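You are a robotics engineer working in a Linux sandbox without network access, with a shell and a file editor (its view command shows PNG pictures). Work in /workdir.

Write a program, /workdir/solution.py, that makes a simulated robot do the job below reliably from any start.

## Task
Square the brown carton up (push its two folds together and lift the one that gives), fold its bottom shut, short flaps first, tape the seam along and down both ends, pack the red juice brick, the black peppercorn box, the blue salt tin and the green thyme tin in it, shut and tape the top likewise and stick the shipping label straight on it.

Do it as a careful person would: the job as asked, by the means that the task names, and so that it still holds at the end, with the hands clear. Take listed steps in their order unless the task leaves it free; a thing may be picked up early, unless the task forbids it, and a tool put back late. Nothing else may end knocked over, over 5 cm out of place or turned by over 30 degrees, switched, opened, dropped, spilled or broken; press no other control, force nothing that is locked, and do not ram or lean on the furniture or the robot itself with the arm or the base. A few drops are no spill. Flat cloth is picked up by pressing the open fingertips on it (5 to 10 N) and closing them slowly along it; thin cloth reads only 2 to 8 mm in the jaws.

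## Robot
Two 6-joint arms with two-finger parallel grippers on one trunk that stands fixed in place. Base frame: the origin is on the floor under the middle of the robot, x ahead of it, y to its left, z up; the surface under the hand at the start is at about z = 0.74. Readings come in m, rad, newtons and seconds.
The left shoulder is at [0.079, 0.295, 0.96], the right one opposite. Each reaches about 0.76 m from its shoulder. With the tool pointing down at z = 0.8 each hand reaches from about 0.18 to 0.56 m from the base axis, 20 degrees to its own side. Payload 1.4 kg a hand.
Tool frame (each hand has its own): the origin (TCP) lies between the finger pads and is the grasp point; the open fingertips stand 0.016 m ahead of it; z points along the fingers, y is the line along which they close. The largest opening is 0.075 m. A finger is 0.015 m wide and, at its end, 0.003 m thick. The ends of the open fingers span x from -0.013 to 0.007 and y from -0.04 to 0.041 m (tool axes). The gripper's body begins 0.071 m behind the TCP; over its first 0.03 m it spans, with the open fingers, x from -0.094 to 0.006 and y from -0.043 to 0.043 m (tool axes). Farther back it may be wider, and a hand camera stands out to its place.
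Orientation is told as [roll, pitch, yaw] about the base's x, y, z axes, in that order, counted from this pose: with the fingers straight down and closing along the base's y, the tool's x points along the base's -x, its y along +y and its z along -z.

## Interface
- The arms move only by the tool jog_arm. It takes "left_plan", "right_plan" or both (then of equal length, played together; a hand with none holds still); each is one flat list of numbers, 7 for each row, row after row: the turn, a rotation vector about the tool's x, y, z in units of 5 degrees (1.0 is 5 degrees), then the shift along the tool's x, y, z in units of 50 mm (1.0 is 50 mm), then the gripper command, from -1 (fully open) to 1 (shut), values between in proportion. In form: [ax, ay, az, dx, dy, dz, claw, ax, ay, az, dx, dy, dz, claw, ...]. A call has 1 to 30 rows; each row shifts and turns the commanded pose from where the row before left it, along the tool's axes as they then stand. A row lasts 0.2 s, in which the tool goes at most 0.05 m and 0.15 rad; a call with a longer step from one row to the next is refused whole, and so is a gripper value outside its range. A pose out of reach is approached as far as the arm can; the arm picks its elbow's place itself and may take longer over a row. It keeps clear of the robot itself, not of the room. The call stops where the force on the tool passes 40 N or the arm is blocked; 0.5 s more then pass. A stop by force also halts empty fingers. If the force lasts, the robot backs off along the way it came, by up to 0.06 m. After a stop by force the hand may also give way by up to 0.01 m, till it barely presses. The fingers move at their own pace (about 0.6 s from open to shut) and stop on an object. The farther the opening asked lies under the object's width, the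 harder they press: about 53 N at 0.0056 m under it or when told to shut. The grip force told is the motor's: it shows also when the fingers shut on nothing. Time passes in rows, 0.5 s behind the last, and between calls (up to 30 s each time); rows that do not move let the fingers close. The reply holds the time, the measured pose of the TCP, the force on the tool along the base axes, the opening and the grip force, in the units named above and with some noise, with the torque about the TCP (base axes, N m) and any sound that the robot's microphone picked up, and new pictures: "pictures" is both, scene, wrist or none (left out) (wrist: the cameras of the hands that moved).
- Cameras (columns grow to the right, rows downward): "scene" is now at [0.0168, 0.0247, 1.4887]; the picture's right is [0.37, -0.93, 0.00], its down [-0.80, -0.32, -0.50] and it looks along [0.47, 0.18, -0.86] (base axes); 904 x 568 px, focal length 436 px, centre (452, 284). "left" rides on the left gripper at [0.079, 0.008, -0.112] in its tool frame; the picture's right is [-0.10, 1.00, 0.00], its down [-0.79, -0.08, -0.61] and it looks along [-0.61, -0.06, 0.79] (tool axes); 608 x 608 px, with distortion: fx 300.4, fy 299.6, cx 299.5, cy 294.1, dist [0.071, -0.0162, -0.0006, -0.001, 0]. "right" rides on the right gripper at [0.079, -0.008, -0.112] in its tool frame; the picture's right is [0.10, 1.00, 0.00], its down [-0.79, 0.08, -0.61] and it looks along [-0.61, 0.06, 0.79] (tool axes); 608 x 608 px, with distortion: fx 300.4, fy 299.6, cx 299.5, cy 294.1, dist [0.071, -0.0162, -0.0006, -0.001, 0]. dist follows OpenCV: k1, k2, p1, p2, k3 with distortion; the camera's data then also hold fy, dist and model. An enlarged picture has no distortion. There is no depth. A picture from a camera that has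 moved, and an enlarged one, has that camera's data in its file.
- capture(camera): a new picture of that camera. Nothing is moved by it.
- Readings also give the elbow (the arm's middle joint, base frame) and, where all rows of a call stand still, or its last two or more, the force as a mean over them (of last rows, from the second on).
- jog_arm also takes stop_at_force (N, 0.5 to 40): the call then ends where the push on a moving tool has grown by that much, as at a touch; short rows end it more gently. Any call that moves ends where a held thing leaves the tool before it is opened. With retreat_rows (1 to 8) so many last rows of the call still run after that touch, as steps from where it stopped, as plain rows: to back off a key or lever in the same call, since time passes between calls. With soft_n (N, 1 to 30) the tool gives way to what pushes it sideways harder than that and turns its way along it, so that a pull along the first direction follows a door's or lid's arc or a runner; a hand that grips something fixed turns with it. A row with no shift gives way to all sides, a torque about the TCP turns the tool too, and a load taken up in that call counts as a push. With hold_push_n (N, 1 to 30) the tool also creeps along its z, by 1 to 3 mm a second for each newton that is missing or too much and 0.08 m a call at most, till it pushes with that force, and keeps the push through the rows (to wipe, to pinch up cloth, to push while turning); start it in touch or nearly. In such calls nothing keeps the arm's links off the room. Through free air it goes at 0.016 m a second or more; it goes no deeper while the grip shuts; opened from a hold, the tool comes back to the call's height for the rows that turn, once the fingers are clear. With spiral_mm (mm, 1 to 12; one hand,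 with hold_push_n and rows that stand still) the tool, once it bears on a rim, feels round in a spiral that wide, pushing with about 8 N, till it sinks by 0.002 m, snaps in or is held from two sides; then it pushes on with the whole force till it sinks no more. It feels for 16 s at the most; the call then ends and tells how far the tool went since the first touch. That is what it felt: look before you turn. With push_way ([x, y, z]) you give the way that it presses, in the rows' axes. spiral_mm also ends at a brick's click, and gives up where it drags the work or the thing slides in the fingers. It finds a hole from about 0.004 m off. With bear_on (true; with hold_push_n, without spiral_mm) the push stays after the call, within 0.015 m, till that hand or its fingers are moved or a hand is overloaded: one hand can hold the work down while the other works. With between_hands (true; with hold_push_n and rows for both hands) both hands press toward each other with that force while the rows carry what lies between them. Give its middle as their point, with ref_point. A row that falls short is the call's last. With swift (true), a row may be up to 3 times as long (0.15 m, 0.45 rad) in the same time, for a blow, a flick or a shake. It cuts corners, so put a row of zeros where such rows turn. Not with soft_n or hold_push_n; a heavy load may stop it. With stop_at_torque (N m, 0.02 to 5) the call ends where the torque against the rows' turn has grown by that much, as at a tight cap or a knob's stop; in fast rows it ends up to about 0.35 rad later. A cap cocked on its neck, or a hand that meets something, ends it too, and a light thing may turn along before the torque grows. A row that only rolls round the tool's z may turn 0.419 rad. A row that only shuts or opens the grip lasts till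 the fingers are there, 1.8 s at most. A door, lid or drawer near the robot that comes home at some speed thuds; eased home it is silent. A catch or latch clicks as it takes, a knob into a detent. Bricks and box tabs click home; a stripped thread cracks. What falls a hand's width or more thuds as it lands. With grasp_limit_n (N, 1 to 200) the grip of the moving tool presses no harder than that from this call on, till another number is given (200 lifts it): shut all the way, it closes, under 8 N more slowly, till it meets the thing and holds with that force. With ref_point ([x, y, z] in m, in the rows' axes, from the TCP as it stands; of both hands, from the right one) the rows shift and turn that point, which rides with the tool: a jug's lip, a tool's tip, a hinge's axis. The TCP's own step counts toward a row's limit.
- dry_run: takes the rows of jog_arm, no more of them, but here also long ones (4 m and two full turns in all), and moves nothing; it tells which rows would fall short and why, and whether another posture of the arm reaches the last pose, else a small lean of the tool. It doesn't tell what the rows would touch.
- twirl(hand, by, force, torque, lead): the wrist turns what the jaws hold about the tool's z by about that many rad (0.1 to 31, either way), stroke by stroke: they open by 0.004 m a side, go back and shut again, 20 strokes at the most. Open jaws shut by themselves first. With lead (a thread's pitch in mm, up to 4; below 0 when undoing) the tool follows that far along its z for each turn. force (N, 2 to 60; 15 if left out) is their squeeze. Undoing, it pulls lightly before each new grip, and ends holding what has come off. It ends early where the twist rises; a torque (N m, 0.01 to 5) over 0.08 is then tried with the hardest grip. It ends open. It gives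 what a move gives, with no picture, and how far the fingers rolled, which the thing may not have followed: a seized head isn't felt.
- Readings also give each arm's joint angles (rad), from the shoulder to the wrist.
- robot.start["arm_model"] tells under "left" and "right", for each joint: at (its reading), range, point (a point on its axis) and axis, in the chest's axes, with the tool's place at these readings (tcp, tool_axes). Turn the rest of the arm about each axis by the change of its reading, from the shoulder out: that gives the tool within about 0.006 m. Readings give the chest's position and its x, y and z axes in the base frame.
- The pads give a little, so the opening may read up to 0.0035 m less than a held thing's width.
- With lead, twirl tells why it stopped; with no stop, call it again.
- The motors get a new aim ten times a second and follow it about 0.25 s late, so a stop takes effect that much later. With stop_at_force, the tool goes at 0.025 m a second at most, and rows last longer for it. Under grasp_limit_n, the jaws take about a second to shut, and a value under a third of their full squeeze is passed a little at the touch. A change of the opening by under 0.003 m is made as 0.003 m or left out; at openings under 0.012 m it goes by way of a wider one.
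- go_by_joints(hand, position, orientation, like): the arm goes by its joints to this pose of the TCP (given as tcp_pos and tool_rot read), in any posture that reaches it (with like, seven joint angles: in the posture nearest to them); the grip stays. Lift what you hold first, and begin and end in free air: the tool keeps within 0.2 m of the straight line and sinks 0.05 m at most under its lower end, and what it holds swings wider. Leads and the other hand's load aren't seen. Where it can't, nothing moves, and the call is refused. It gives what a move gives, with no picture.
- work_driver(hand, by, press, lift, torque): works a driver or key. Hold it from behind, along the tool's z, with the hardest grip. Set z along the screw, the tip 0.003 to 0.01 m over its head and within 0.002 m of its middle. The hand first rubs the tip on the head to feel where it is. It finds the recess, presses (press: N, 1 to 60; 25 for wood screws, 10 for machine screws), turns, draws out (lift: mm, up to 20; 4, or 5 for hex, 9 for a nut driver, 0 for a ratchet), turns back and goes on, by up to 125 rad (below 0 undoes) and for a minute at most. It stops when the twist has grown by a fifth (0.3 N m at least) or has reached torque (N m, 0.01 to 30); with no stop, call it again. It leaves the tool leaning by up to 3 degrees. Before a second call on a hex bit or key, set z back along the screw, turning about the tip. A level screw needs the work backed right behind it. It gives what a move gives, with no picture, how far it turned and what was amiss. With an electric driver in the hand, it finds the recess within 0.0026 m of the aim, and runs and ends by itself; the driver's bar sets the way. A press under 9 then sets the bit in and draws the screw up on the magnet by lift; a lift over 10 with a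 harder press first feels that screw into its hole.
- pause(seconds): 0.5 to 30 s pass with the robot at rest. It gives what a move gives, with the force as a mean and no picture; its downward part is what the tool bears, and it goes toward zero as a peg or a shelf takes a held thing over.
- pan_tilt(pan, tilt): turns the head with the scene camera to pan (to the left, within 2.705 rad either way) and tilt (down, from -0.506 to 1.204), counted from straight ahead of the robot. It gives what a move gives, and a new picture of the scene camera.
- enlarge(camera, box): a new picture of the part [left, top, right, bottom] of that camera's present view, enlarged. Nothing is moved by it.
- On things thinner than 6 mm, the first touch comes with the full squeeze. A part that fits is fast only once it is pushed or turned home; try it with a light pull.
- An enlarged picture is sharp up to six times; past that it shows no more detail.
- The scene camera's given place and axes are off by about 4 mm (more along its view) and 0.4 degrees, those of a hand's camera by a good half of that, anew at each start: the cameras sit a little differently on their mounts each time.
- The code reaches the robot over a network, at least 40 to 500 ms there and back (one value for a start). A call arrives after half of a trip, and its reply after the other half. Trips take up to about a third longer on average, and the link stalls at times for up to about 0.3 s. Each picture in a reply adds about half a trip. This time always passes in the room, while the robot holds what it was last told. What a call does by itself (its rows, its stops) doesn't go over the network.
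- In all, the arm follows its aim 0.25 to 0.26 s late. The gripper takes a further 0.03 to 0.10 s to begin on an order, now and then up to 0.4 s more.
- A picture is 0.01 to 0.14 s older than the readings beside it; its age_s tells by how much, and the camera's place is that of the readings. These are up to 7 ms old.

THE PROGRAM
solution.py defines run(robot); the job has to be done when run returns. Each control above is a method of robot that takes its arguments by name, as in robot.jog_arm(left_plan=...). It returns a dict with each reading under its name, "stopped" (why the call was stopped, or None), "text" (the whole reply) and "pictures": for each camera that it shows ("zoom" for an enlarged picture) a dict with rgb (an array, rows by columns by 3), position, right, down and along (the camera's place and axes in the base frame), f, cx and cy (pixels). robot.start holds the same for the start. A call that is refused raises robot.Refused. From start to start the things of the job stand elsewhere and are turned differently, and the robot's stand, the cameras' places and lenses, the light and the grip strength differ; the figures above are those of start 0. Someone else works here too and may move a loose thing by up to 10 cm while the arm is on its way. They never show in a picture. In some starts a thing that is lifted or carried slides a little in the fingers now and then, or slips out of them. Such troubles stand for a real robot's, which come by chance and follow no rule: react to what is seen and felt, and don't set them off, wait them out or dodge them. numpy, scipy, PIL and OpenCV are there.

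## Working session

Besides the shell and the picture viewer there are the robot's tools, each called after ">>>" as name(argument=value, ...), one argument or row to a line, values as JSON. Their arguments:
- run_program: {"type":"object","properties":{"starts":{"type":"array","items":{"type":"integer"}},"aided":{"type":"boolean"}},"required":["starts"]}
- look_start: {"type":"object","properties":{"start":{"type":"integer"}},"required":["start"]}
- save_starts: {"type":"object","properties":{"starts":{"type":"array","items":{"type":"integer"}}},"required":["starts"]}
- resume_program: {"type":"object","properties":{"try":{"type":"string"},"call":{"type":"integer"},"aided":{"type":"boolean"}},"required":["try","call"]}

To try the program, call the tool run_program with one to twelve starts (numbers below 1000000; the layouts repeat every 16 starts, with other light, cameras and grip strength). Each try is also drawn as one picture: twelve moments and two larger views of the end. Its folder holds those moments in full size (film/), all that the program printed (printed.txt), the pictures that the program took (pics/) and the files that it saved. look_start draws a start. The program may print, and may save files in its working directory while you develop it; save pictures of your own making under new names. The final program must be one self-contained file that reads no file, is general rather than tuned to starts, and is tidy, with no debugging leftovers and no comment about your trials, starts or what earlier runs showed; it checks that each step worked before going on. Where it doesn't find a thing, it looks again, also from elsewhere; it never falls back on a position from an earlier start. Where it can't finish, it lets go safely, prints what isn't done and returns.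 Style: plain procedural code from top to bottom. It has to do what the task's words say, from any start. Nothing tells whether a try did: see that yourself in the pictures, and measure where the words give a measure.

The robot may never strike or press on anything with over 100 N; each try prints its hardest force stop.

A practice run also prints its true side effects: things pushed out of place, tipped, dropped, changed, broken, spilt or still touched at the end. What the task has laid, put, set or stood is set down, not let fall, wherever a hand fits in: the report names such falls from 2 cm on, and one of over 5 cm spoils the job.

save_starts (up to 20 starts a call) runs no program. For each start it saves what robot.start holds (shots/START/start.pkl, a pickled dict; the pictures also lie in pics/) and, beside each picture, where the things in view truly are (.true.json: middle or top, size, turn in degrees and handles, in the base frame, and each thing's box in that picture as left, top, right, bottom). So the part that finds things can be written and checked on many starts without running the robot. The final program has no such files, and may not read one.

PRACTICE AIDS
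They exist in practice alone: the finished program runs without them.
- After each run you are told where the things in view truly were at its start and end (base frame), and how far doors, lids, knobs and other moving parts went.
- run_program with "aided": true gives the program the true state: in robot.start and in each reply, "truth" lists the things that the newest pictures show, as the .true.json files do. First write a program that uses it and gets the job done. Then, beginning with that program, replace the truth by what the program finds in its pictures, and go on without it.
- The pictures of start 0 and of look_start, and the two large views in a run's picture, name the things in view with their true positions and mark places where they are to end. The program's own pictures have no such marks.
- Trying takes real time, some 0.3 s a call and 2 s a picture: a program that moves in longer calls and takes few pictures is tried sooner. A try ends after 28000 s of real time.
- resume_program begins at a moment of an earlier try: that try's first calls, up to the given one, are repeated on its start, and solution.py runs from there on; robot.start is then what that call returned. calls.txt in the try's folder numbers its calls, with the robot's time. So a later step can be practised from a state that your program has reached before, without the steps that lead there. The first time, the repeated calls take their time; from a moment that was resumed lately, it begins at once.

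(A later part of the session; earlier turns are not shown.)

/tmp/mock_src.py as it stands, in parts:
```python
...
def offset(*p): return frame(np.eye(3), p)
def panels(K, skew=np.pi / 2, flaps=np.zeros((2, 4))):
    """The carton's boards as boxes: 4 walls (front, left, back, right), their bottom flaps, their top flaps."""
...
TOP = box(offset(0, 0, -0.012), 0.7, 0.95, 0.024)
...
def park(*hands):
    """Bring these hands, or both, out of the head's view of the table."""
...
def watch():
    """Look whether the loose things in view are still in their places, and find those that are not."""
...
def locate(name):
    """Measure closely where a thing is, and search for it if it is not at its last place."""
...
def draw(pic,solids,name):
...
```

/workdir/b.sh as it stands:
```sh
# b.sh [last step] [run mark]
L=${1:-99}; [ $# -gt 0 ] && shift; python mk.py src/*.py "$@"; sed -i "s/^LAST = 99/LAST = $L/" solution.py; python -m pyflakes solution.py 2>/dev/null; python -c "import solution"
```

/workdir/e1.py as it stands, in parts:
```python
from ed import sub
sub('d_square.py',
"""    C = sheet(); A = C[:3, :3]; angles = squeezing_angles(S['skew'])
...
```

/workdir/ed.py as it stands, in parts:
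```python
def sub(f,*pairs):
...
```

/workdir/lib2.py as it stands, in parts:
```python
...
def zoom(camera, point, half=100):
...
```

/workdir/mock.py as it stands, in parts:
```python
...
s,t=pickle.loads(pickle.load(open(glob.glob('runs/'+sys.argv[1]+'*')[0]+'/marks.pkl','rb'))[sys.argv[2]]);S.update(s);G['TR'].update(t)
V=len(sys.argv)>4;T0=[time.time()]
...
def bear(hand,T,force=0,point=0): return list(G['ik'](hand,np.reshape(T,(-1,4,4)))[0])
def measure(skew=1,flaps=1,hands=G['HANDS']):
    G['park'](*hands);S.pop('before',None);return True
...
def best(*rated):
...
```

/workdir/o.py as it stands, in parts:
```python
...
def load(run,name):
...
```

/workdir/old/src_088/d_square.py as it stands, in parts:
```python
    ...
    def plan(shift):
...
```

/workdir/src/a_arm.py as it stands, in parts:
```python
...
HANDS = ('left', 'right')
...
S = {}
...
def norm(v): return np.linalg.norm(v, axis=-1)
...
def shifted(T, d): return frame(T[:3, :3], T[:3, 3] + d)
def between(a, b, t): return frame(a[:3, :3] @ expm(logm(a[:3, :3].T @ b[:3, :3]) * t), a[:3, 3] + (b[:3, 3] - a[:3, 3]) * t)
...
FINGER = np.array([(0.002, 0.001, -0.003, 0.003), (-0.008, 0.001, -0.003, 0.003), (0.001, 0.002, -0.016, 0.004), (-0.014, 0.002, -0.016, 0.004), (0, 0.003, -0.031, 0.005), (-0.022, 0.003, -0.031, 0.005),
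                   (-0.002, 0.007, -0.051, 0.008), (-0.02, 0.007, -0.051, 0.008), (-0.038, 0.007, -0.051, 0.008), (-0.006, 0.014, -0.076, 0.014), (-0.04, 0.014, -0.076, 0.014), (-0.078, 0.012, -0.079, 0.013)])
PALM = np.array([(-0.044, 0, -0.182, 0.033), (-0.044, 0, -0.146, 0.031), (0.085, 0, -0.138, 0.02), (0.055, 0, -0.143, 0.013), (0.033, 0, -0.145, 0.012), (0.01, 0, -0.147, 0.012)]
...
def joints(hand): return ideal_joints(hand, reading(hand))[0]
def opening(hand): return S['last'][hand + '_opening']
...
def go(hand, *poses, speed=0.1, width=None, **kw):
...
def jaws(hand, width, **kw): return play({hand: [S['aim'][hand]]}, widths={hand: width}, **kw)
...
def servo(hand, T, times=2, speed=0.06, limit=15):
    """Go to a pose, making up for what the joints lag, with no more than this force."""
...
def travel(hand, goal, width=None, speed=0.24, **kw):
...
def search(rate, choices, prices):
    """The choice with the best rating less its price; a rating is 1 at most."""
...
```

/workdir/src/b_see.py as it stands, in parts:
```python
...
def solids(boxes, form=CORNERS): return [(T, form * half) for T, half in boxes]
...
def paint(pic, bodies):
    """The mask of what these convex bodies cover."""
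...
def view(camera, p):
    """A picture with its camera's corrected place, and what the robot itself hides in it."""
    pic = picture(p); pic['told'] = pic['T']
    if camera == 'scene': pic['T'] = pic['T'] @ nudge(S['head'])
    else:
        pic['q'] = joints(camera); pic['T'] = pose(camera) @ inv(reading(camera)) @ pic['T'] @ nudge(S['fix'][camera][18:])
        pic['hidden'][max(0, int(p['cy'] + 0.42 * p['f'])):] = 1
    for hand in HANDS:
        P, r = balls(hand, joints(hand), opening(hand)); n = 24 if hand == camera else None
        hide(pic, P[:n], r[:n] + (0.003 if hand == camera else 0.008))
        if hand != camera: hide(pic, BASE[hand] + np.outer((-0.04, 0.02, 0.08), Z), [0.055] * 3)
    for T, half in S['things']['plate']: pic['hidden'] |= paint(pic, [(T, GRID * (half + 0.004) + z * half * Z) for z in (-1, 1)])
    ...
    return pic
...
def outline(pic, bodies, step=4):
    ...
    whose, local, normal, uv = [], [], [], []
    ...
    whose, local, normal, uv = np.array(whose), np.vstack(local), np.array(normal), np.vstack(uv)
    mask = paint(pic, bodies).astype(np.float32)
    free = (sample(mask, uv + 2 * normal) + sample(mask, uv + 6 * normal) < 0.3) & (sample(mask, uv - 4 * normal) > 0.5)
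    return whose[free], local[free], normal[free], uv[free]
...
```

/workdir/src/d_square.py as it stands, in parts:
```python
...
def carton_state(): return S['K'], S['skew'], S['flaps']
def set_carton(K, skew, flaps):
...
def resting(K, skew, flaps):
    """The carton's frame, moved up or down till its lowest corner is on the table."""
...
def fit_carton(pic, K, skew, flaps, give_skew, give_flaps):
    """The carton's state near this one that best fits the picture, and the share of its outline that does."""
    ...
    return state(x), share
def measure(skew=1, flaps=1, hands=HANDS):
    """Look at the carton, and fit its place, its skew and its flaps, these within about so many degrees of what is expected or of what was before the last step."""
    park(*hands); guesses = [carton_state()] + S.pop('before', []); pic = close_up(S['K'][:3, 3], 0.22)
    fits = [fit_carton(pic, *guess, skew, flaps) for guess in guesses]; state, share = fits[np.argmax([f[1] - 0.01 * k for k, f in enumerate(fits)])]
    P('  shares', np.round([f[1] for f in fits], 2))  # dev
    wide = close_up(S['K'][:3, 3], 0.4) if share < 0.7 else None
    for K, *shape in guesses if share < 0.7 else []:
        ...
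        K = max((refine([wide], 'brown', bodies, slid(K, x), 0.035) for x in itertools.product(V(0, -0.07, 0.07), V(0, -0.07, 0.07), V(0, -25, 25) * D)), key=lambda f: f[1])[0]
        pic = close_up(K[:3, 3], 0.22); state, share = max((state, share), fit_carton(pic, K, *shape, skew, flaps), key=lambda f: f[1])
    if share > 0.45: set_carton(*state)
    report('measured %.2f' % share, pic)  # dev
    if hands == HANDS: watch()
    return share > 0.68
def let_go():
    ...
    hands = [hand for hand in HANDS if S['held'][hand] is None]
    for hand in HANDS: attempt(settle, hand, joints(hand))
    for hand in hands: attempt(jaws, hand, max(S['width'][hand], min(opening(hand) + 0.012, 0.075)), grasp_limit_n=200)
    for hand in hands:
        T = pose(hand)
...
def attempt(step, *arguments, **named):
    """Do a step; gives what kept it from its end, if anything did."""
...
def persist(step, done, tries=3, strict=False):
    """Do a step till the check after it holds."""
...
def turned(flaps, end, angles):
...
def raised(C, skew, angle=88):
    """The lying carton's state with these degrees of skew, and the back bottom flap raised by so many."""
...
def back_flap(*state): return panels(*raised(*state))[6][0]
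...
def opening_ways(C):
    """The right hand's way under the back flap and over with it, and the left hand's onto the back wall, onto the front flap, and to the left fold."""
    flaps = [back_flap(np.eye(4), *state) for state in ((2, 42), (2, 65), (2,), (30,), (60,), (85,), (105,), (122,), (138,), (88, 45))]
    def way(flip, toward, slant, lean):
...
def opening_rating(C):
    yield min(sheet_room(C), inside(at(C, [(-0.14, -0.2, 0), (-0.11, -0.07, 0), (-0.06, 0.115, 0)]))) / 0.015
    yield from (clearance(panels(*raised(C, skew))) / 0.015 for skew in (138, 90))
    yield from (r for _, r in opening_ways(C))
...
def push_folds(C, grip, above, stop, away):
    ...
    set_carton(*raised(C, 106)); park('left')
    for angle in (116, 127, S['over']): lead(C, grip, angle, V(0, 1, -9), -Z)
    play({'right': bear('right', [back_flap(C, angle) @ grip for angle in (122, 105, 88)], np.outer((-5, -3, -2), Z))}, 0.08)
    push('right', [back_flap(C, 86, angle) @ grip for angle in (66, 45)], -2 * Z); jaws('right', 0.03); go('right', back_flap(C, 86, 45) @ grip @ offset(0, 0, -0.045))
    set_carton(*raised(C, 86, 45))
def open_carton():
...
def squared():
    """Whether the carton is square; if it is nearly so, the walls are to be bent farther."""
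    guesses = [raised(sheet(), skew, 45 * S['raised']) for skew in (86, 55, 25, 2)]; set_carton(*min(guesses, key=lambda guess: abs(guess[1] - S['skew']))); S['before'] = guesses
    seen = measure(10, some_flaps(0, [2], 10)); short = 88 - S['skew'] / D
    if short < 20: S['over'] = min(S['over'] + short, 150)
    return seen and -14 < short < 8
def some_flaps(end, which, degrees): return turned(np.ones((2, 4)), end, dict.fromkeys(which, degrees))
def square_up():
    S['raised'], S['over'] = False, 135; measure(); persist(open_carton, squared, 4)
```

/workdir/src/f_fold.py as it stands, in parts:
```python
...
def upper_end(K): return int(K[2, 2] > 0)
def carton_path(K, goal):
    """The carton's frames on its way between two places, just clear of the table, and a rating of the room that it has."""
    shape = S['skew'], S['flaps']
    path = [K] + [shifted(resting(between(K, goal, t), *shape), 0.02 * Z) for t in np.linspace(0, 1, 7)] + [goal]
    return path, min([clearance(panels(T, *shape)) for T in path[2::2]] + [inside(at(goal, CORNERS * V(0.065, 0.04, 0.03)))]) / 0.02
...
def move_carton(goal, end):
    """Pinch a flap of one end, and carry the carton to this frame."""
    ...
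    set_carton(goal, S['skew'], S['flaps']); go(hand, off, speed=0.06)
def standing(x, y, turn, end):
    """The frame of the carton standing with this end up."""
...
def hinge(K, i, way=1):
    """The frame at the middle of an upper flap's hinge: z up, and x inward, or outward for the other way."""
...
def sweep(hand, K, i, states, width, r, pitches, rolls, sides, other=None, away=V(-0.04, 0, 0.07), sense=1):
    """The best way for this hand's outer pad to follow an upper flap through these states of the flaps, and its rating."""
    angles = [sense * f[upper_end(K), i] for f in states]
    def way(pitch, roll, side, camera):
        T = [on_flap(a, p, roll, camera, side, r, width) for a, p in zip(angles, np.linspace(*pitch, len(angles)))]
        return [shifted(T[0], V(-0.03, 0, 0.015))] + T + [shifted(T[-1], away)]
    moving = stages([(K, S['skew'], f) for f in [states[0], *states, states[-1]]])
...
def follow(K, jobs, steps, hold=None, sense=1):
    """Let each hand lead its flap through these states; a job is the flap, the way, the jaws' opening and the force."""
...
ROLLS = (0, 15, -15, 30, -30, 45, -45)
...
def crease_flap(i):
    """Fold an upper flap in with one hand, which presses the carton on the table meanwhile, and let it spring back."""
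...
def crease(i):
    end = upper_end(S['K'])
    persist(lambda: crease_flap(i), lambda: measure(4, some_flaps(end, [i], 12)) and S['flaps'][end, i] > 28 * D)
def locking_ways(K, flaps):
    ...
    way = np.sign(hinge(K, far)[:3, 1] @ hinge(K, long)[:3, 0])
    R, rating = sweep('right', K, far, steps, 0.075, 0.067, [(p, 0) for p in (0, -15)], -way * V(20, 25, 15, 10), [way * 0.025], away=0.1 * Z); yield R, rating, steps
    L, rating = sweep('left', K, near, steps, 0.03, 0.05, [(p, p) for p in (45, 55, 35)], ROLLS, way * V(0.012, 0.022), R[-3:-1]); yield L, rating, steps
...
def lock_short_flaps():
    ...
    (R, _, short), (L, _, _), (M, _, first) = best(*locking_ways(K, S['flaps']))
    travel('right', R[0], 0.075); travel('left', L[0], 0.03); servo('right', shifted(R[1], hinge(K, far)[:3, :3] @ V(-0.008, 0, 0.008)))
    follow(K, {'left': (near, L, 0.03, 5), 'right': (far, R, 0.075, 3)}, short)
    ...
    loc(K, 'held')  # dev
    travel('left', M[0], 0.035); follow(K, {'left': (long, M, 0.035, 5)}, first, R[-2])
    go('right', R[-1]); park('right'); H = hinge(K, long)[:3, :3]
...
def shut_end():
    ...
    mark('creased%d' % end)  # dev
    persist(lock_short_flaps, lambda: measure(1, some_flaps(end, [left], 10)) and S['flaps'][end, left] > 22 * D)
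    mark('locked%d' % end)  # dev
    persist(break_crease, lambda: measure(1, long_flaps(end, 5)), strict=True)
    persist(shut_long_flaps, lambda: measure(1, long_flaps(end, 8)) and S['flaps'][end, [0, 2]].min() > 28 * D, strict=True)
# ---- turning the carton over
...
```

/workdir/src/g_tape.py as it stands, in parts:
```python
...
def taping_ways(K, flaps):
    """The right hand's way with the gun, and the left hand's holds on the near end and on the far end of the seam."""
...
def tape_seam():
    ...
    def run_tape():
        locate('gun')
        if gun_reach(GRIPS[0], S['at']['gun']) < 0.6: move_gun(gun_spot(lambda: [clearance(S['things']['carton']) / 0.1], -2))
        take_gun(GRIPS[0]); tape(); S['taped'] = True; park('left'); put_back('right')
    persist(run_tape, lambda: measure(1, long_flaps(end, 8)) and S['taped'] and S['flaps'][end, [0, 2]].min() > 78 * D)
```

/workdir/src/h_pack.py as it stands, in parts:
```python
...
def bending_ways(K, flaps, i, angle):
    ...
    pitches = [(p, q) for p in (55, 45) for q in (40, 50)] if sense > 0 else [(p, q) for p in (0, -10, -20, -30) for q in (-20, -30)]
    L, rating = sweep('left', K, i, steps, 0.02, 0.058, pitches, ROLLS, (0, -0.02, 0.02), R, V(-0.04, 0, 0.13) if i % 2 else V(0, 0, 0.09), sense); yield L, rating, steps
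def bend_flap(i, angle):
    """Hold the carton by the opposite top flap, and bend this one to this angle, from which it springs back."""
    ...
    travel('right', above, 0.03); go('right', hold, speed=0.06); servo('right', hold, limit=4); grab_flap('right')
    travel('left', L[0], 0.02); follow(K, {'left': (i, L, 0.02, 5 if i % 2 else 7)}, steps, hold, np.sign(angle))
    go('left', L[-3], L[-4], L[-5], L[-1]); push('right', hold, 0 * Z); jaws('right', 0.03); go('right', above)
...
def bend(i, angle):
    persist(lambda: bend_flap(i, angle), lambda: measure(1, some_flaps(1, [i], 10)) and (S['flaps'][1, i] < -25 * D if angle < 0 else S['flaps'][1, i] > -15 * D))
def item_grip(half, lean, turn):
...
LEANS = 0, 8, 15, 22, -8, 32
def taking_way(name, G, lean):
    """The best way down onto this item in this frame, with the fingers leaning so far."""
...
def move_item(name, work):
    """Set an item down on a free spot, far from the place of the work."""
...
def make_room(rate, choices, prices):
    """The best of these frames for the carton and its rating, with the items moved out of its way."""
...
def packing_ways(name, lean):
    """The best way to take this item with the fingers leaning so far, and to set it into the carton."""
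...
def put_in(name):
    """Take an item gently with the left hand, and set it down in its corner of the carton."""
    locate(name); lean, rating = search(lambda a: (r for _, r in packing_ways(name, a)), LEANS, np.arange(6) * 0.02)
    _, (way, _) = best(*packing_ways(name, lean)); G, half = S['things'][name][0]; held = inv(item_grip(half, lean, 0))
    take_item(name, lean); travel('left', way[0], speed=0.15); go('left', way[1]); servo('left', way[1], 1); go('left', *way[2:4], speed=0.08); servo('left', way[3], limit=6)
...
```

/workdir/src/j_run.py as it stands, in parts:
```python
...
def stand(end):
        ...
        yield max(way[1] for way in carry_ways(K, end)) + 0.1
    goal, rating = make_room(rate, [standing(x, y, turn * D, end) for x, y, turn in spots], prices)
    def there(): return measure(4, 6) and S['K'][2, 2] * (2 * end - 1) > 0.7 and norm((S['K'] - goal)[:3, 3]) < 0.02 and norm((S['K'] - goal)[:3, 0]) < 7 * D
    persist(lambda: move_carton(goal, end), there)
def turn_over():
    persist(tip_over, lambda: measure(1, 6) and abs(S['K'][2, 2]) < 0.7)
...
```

View /tmp/m.png

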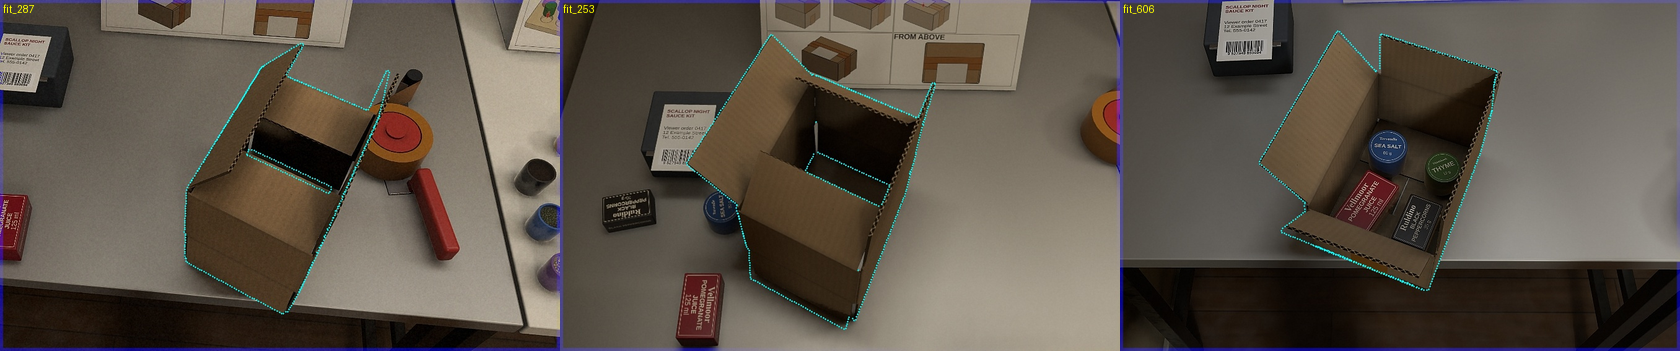

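```bash
cd /workdir; cat > /tmp/e.py <<'EOF'
from ed import sub
sub('a_arm.py', "(-0.038, 0.007, -0.051, 0.008), (-0.006,", "(-0.038, 0.007, -0.051, 0.008), (-0.058, 0.009, -0.066, 0.01), (-0.006,")
sub('b_see.py', "n = 24 if hand", "n = 2 * len(FINGER) if hand",
 "    mask = paint(pic, bodies).astype(np.float32)\n", "    mask = paint(pic, bodies); rim = cv2.findContours(cv2.morphologyEx(mask, cv2.MORPH_CLOSE, np.ones((7, 7))), cv2.RETR_EXTERNAL, cv2.CHAIN_APPROX_SIMPLE)[0]\n    mask = cv2.drawContours(mask, rim, -1, 1, cv2.FILLED).astype(np.float32)\n")
sub('d_square.py', "def measure(skew=1, flaps=1, hands=HANDS):", '''def carton_picture(K, half):
    """A close-up of the carton, with what else looks brown hidden: the floor, the walls, the tape roll and the red brick."""
    pic = close_up(K[:3, 3], half); behind = solids([(S['at']['table'] @ offset(0, -0.2, 0), TOP[1] + 0.2 * Y), S['things']['leaflet'][0]])
    pic['hidden'] |= 1 - paint(pic, behind) | paint(pic, [body for name in ('gun', 'red juice brick') for body in solids(S['things'].get(name, [])[:1])])
    return pic
def measure(skew=1, flaps=1):''', "park(*hands); guesses = [carton_state()] + S.pop('before', []); pic = close_up(S['K'][:3, 3], 0.22)", "park(); guesses = [carton_state()] + S.pop('before', []); pic = carton_picture(S['K'], 0.22)",
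 "wide = close_up(S['K'][:3, 3], 0.4) if", "wide = carton_picture(S['K'], 0.4) if", "pic = close_up(K[:3, 3], 0.22); state", "pic = carton_picture(K, 0.22); state", "    if hands == HANDS: watch()\n", "    watch()\n",
 """    for hand in HANDS: attempt(settle, hand, joints(hand))
    for hand in hands: attempt(jaws, hand, max(S['width'][hand], min(opening(hand) + 0.012, 0.075)), grasp_limit_n=200)
""", """    for hand in S['adrift']: attempt(settle, hand, joints(hand))
    for hand in hands: attempt(play, {hand: [joints(hand)]}, 0.1, {hand: max(S['width'][hand], min(opening(hand) + 0.012, 0.075))}, grasp_limit_n=200)
""", "(122,), (138,), (88, 45)", "(124,), (143,), (88, 45)", "for skew in (138, 90))", "for skew in (143, 90))", "S['raised'], S['over'] = False, 135", "S['raised'], S['over'] = False, 143",
 "for angle in (116, 127, S['over'])", "for angle in (116, 126, 135, S['over'])", "for angle in (122, 105, 88)], np.outer", "for angle in (126, 109, 92)], np.outer",
 "[back_flap(C, 86, angle) @ grip for angle in (66, 45)], -2 * Z); jaws('right', 0.03); go('right', back_flap(C, 86, 45) @", "[back_flap(C, 90, angle) @ grip for angle in (66, 45)], -2 * Z); jaws('right', 0.03); go('right', back_flap(C, 90, 45) @",
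 "set_carton(*raised(C, 86, 45))", "set_carton(*raised(C, 90, 45))", "for skew in (86, 55, 25, 2)]", "for skew in (90, 55, 25, 2)]",
 """short = 88 - S['skew'] / D
    if short < 20: S['over'] = min(S['over'] + short, 150)
    return seen and -14 < short < 8""", """short = 93 - S['skew'] / D; enough = 3 if S['over'] < 152 else 8
    if short < 20: S['over'] = min(S['over'] + short, 154)
    return seen and -10 < short < enough""")
sub('f_fold.py', "    path = [K] + [shifted(resting(between(K, goal, t), *shape), 0.02 * Z)", "    lift = 0.02 if norm(K[2, :3] - goal[2, :3]) > 0.5 else 0.002\n    path = [K] + [shifted(resting(between(K, goal, t), *shape), lift * Z)",
 ", just clear of the table, and", ", lifted only if it is to be tipped, and",
 """    angles = [sense * f[upper_end(K), i] for f in states]
""", """    angles = np.array([sense * f[upper_end(K), i] for f in states]); angles[0] -= 9 * D
""", "zip(angles, np.linspace(*pitch, len(angles)))]\n        return [shifted(T[0], V(-0.03", "zip(angles, np.interp(angles, angles[[0, -1]], pitch))]\n        return [shifted(T[0], V(-0.03",
 """    R, rating = sweep('right', K, far, steps, 0.075, 0.067, [(p, 0) for p in (0, -15)], -way * V(20, 25, 15, 10), [way * 0.025], away=0.1 * Z); yield R, rating, steps
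""", """    later = [turned(steps[-1], end, {long: a}) for a in np.linspace(flaps[end, long], 73 * D, 8)]
    R, rating = sweep('right', K, far, steps + later[4:], 0.075, 0.067, [(p, 0) for p in (0, -15)], -way * V(25, 20, 30, 15), way * V(0.034, 0.027), away=0.1 * Z); yield R, rating, steps
""", """way * V(0.012, 0.022), R[-3:-1]); yield L, rating, steps
    steps = [turned(steps[-1], end, {long: a}) for a in np.linspace(flaps[end, long], 73 * D, 8)]
    L, rating = sweep('left', K, long, steps, 0.035, 0.055, [(p, p) for p in (45, 55, 35, 65)], ROLLS, (0, 0.02, -0.02, 0.04, -0.04), R[-2]); yield L, rating, steps""",
 """way * V(0.012, 0.022), R[4:7]); yield L, rating, steps
    L, rating = sweep('left', K, long, later, 0.008, 0.055, [(p, p) for p in (50, 58, 42)], ROLLS, (0, 0.02, -0.02, 0.04, -0.04), R[-2]); yield L, rating, later""",
 "travel('left', M[0], 0.035); follow(K, {'left': (long, M, 0.035, 5)}, first, R[-2])", "travel('left', M[0], 0); follow(K, {'left': (long, M, 0, 3)}, first, R[-2])",
 "servo('right', shifted(R[1], hinge(K, far)[:3, :3] @ V(-0.008, 0, 0.008)))", "servo('right', R[1])",
 "def standing(x, y, turn, end):", '''def bring(goal, slack=1):
    """Bring the standing carton into this frame, unless it is there within so many times the usual."""
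    def there(k=1): return S['K'][2, 2] * goal[2, 2] > 0.7 and norm((S['K'] - goal)[:3, 3]) < 0.02 * k and norm((S['K'] - goal)[:3, 0]) < 7 * D * k
    if not there(slack): persist(lambda: move_carton(goal, upper_end(goal)), lambda: measure(4, 6) and there())
def work(step, done, strict=False):
    """Do a step on the standing carton, which is first brought back to its spot if it has drifted far, or if a try has failed."""
    slacks = iter((2, 1, 1, 1))
    def placed_step(): attempt(bring, S['spot'], next(slacks)); step()
    persist(placed_step, done, 4, strict)
def standing(x, y, turn, end):''',
 "    persist(lambda: crease_flap(i),", "    work(lambda: crease_flap(i),", "persist(lock_short_flaps,", "work(lock_short_flaps,", "persist(break_crease,", "work(break_crease,", "persist(shut_long_flaps,", "work(shut_long_flaps,")
sub('g_tape.py', "        locate('gun')\n", "        best(*taping_ways(S['K'], S['flaps'])); locate('gun')\n", "    persist(run_tape,", "    work(run_tape,")
sub('j_run.py', """    goal, rating = make_room(rate, [standing(x, y, turn * D, end) for x, y, turn in spots], prices)
    def there(): return measure(4, 6) and S['K'][2, 2] * (2 * end - 1) > 0.7 and norm((S['K'] - goal)[:3, 3]) < 0.02 and norm((S['K'] - goal)[:3, 0]) < 7 * D
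    persist(lambda: move_carton(goal, end), there)
""", """    S['spot'] = make_room(rate, [standing(x, y, turn * D, end) for x, y, turn in spots], prices)[0]; bring(S['spot'])
""")
sub('h_pack.py', "sweep('left', K, i, steps, 0.02, 0.058,", "sweep('left', K, i, steps, 0.02 + 0.015 * (sense > 0), 0.058,",
 "travel('left', L[0], 0.02); follow(K, {'left': (i, L, 0.02, 5 if i % 2 else 7)}, steps, hold, np.sign(angle))", "width, force = (0.035, 3) if angle > 0 else (0.02, 5 if i % 2 else 7)\n    travel('left', L[0], width); follow(K, {'left': (i, L, width, force)}, steps, hold, np.sign(angle))",
 "    persist(lambda: bend_flap(i, angle),", "    work(lambda: bend_flap(i, angle),",
 """    locate(name); lean, rating = search(lambda a: (r for _, r in packing_ways(name, a)), LEANS, np.arange(6) * 0.02)
""", """    def plan(): return search(lambda a: (r for _, r in packing_ways(name, a)), LEANS, np.arange(6) * 0.02)
    locate(name); lean, rating = plan(); taking = {a: taking_way(name, S['things'][name][0][0], a)[1] for a in LEANS}
    if taking[lean] < min(0.5, max(taking.values()) - 0.3): move_item(name, S['K']); lean, rating = plan()
""")
EOF
python /tmp/e.py; sed -i "s/def measure(skew=1,flaps=1,hands=G\['HANDS'\]):/def measure(skew=1,flaps=1,hands=G['HANDS']):/" mock.py; cat > t13.py <<'EOF'
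from o import *
import os
def test(run,markname):
    load(run,markname);n=S['n'];files=sorted(glob.glob('runs/%s/pics/*zoom.png'%run));fit=cv2.imread(sorted(f for f in glob.glob('runs/%s/fit_???.jpg'%run) if int(f[-7:-4])<=n)[-1])
    f=min(files,key=lambda f:(lambda im:np.abs(im.astype(int)-fit)[::8,::8].mean() if im.shape==fit.shape else 999)(cv2.imread(f)))
    global close_up
    close_up=lambda *a:pic(f);p=carton_picture(S['K'],0.22);st,share=fit_carton(p,*carton_state(),4,6)
    print(run,markname,round(share,2),np.round(st[2]/D).astype(int).tolist());draw(p,[solids(panels(*st))],'/tmp/t_%s_%s.jpg'%(run,markname))
for r,m in (('091_start21','creased0'),('091_start17','creased0'),('091_start30','filled'),('091_start30','s5'),('091_start30','tipped'),('091_start22','s4'),('091_start21','s3'),('091_start21','s2')): test(r,m)
EOF
python t13.py; sh b.sh; sh mm.sh s1 99 091_start17 091_start21
```

```text
091_start17:  opening [0.42 -0.005] 24 1.0 []| gun spot [0.261 -0.427] 26 0.89 ready 1.0| opening spot [0.44 -0.055] 8 1| opening spot [0.448 -0.048] 8 0.85| opening spot [0.44 -0.055] 8 1| opening spot [0.44 -0.055] 8 1| move left [0.44 -0.055 0.818] 98 1.0| move left [0.415 -0.045 0.868] 162 1.0| low crease_flap [0.4]| low crease_flap [0.4]| tip [0.43 0.] 1| move left [0.43 -0.045 0.795] 162 0.9| low put_in [1.0, 0.4]| item black peppercorn box [0.452 0.229] [0.336 0.383] 32| low crease_flap [0.4]|DONE [103s]|
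091_start21:  opening [0.44 -0.105] 8 1 []| gun spot [0.527 -0.47] 5 0.6 ready -69.6| opening spot [0.44 -0.105] 8 1| opening spot [0.448 -0.098] 8 1| opening spot [0.447 -0.092] 8 0.9| opening spot [0.44 -0.105] 8 1| move left [0.415 -0.045 0.868] 162 1.0| low crease_flap [0.4]| low crease_flap [0.4]| gun spot [0.277 -0.47] 4 0.69 ready 0.9|UNREACHABLE left [-0.5003 0.7328 0.8442 1.5494 -0.3222 -1.7401] -0.014356463932049701| low tip_over [1.5, 0.4, 1.0]| tip [0.43 0.] 0.3925004071263704| move right [0.43 -0.065 0.795] 162 0.57| low put_in [1.0, 0.0]| low put_in [1.0, 0.0]| low put_in [0.7, 0.0]| low put_in [0.9, 0.0]| low crease_flap [0.4]|DONE [96s]|Traceback (most recent call last):
  File "src/a_arm.py", line 154, in call
    try: r = getattr(S['robot'], name)(**kw)
                     ~^^^^^^^^^
KeyError: 'robot'

During handling of the above exception, another exception occurred:

Traceback (most recent call last):
  File "/workdir/t13.py", line 9, in <module>
    for r,m in (('091_start21','creased0'),('091_start17','creased0'),('091_start30','filled'),('091_start30','s5'),('091_start30','tipped'),('091_start22','s4'),('091_start21','s3'),('091_start21','s2')): test(r,m)
                                                                                                                                                                                                              ~~~~^^^^^
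  File "/workdir/t13.py", line 7, in test
    close_up=lambda *a:pic(f);p=carton_picture(S['K'],0.22);st,share=fit_carton(p,*carton_state(),4,6)
                                ~~~~~~~~~~~~~~^^^^^^^^^^^^^
  File "src/d_square.py", line 27, in carton_picture
    pic = close_up(K[:3, 3], half); behind = solids([(S['at']['table'] @ offset(0, -0.2, 0), TOP[1] + 0.2 * Y), S['things']['leaflet'][0]])
  File "src/b_see.py", line 54, in close_up
    return view('scene', call('enlarge', camera='scene', box=[int(a) for a in np.r_[u - r, u + r]])['pictures']['zoom'])
                         ~~~~^^^^^^^^^^^^^^^^^^^^^^^^^^^^^^^^^^^^^^^^^^^^^^^^^^^^^^^^^^^^^^^^^^^^^^
  File "src/a_arm.py", line 155, in call
    except S['robot'].Refused as error: raise Failed('the robot refuses: %s' % error)
           ~^^^^^^^^^
KeyError: 'robot'
```

```bash
cd /workdir; sed -i 's/^import os/import os,o/; s/    global close_up//; s/    close_up=lambda/    o.close_up=lambda/' t13.py; python t13.py; sed -i 's/set_carton(\*raised(C, 90, 45))/set_carton(*raised(C, 92, 45))/' src/d_square.py; sh b.sh; sed -n '32,45p' mock.py | cut -c1-250
```

```text
091_start21 creased0 0.83 [[-2, 42, -46, 49], [0, -8, 0, 1]]
091_start17 creased0 0.79 [[-2, 52, -46, 45], [1, -1, -1, 1]]
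091_start30 filled 0.78 [[89, 90, 86, 87], [7, 3, -42, -53]]
091_start30 s5 0.98 [[44, 86, 49, 85], [5, 0, 1, 1]]
091_start30 tipped 0.87 [[86, 90, 86, 90], [6, -13, 1, 2]]
091_start22 s4 0.94 [[9, -1, -46, 1], [0, -1, 0, 1]]
091_start21 s3 0.9 [[-1, 1, -46, 2], [1, -1, 0, 2]]
G.update(P=P,joints=lambda h:S['aim'][h],bear=bear,measure=measure,roll=roll,**dict.fromkeys('locate check watch look close_up loc show gun lab mark label_lies report versus turn_head'.split(),nop),begin=nop,restore=lambda:S['step'],LAST=int(sys.argv
best0=G['best']
def best(*rated):
    r=[round(float(x[1]),1) for x in rated]
    if min(r)<0.5: print('   low',sys._getframe(1).f_code.co_name,r)
    return best0(*rated)
G['best']=best
G['opening']=lambda h:0.02
G['run'](S['robot'])Traceback (most recent call last):
  File "/workdir/t13.py", line 9, in <module>
    for r,m in (('091_start21','creased0'),('091_start17','creased0'),('091_start30','filled'),('091_start30','s5'),('091_start30','tipped'),('091_start22','s4'),('091_start21','s3'),('091_start21','s2')): test(r,m)
                                                                                                                                                                                                              ~~~~^^^^^
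  File "/workdir/t13.py", line 4, in test
    load(run,markname);n=S['n'];files=sorted(glob.glob('runs/%s/pics/*zoom.png'%run));fit=cv2.imread(sorted(f for f in glob.glob('runs/%s/fit_???.jpg'%run) if int(f[-7:-4])<=n)[-1])
                                                                                                     ~~~~~~~~~~~~~~~~~~~~~~~~~~~~~~~~~~~~~~~~~~~~~~~~~~~~~~~~~~~~~~~~~~~~~~~~~~~^^^^
IndexError: list index out of range
```

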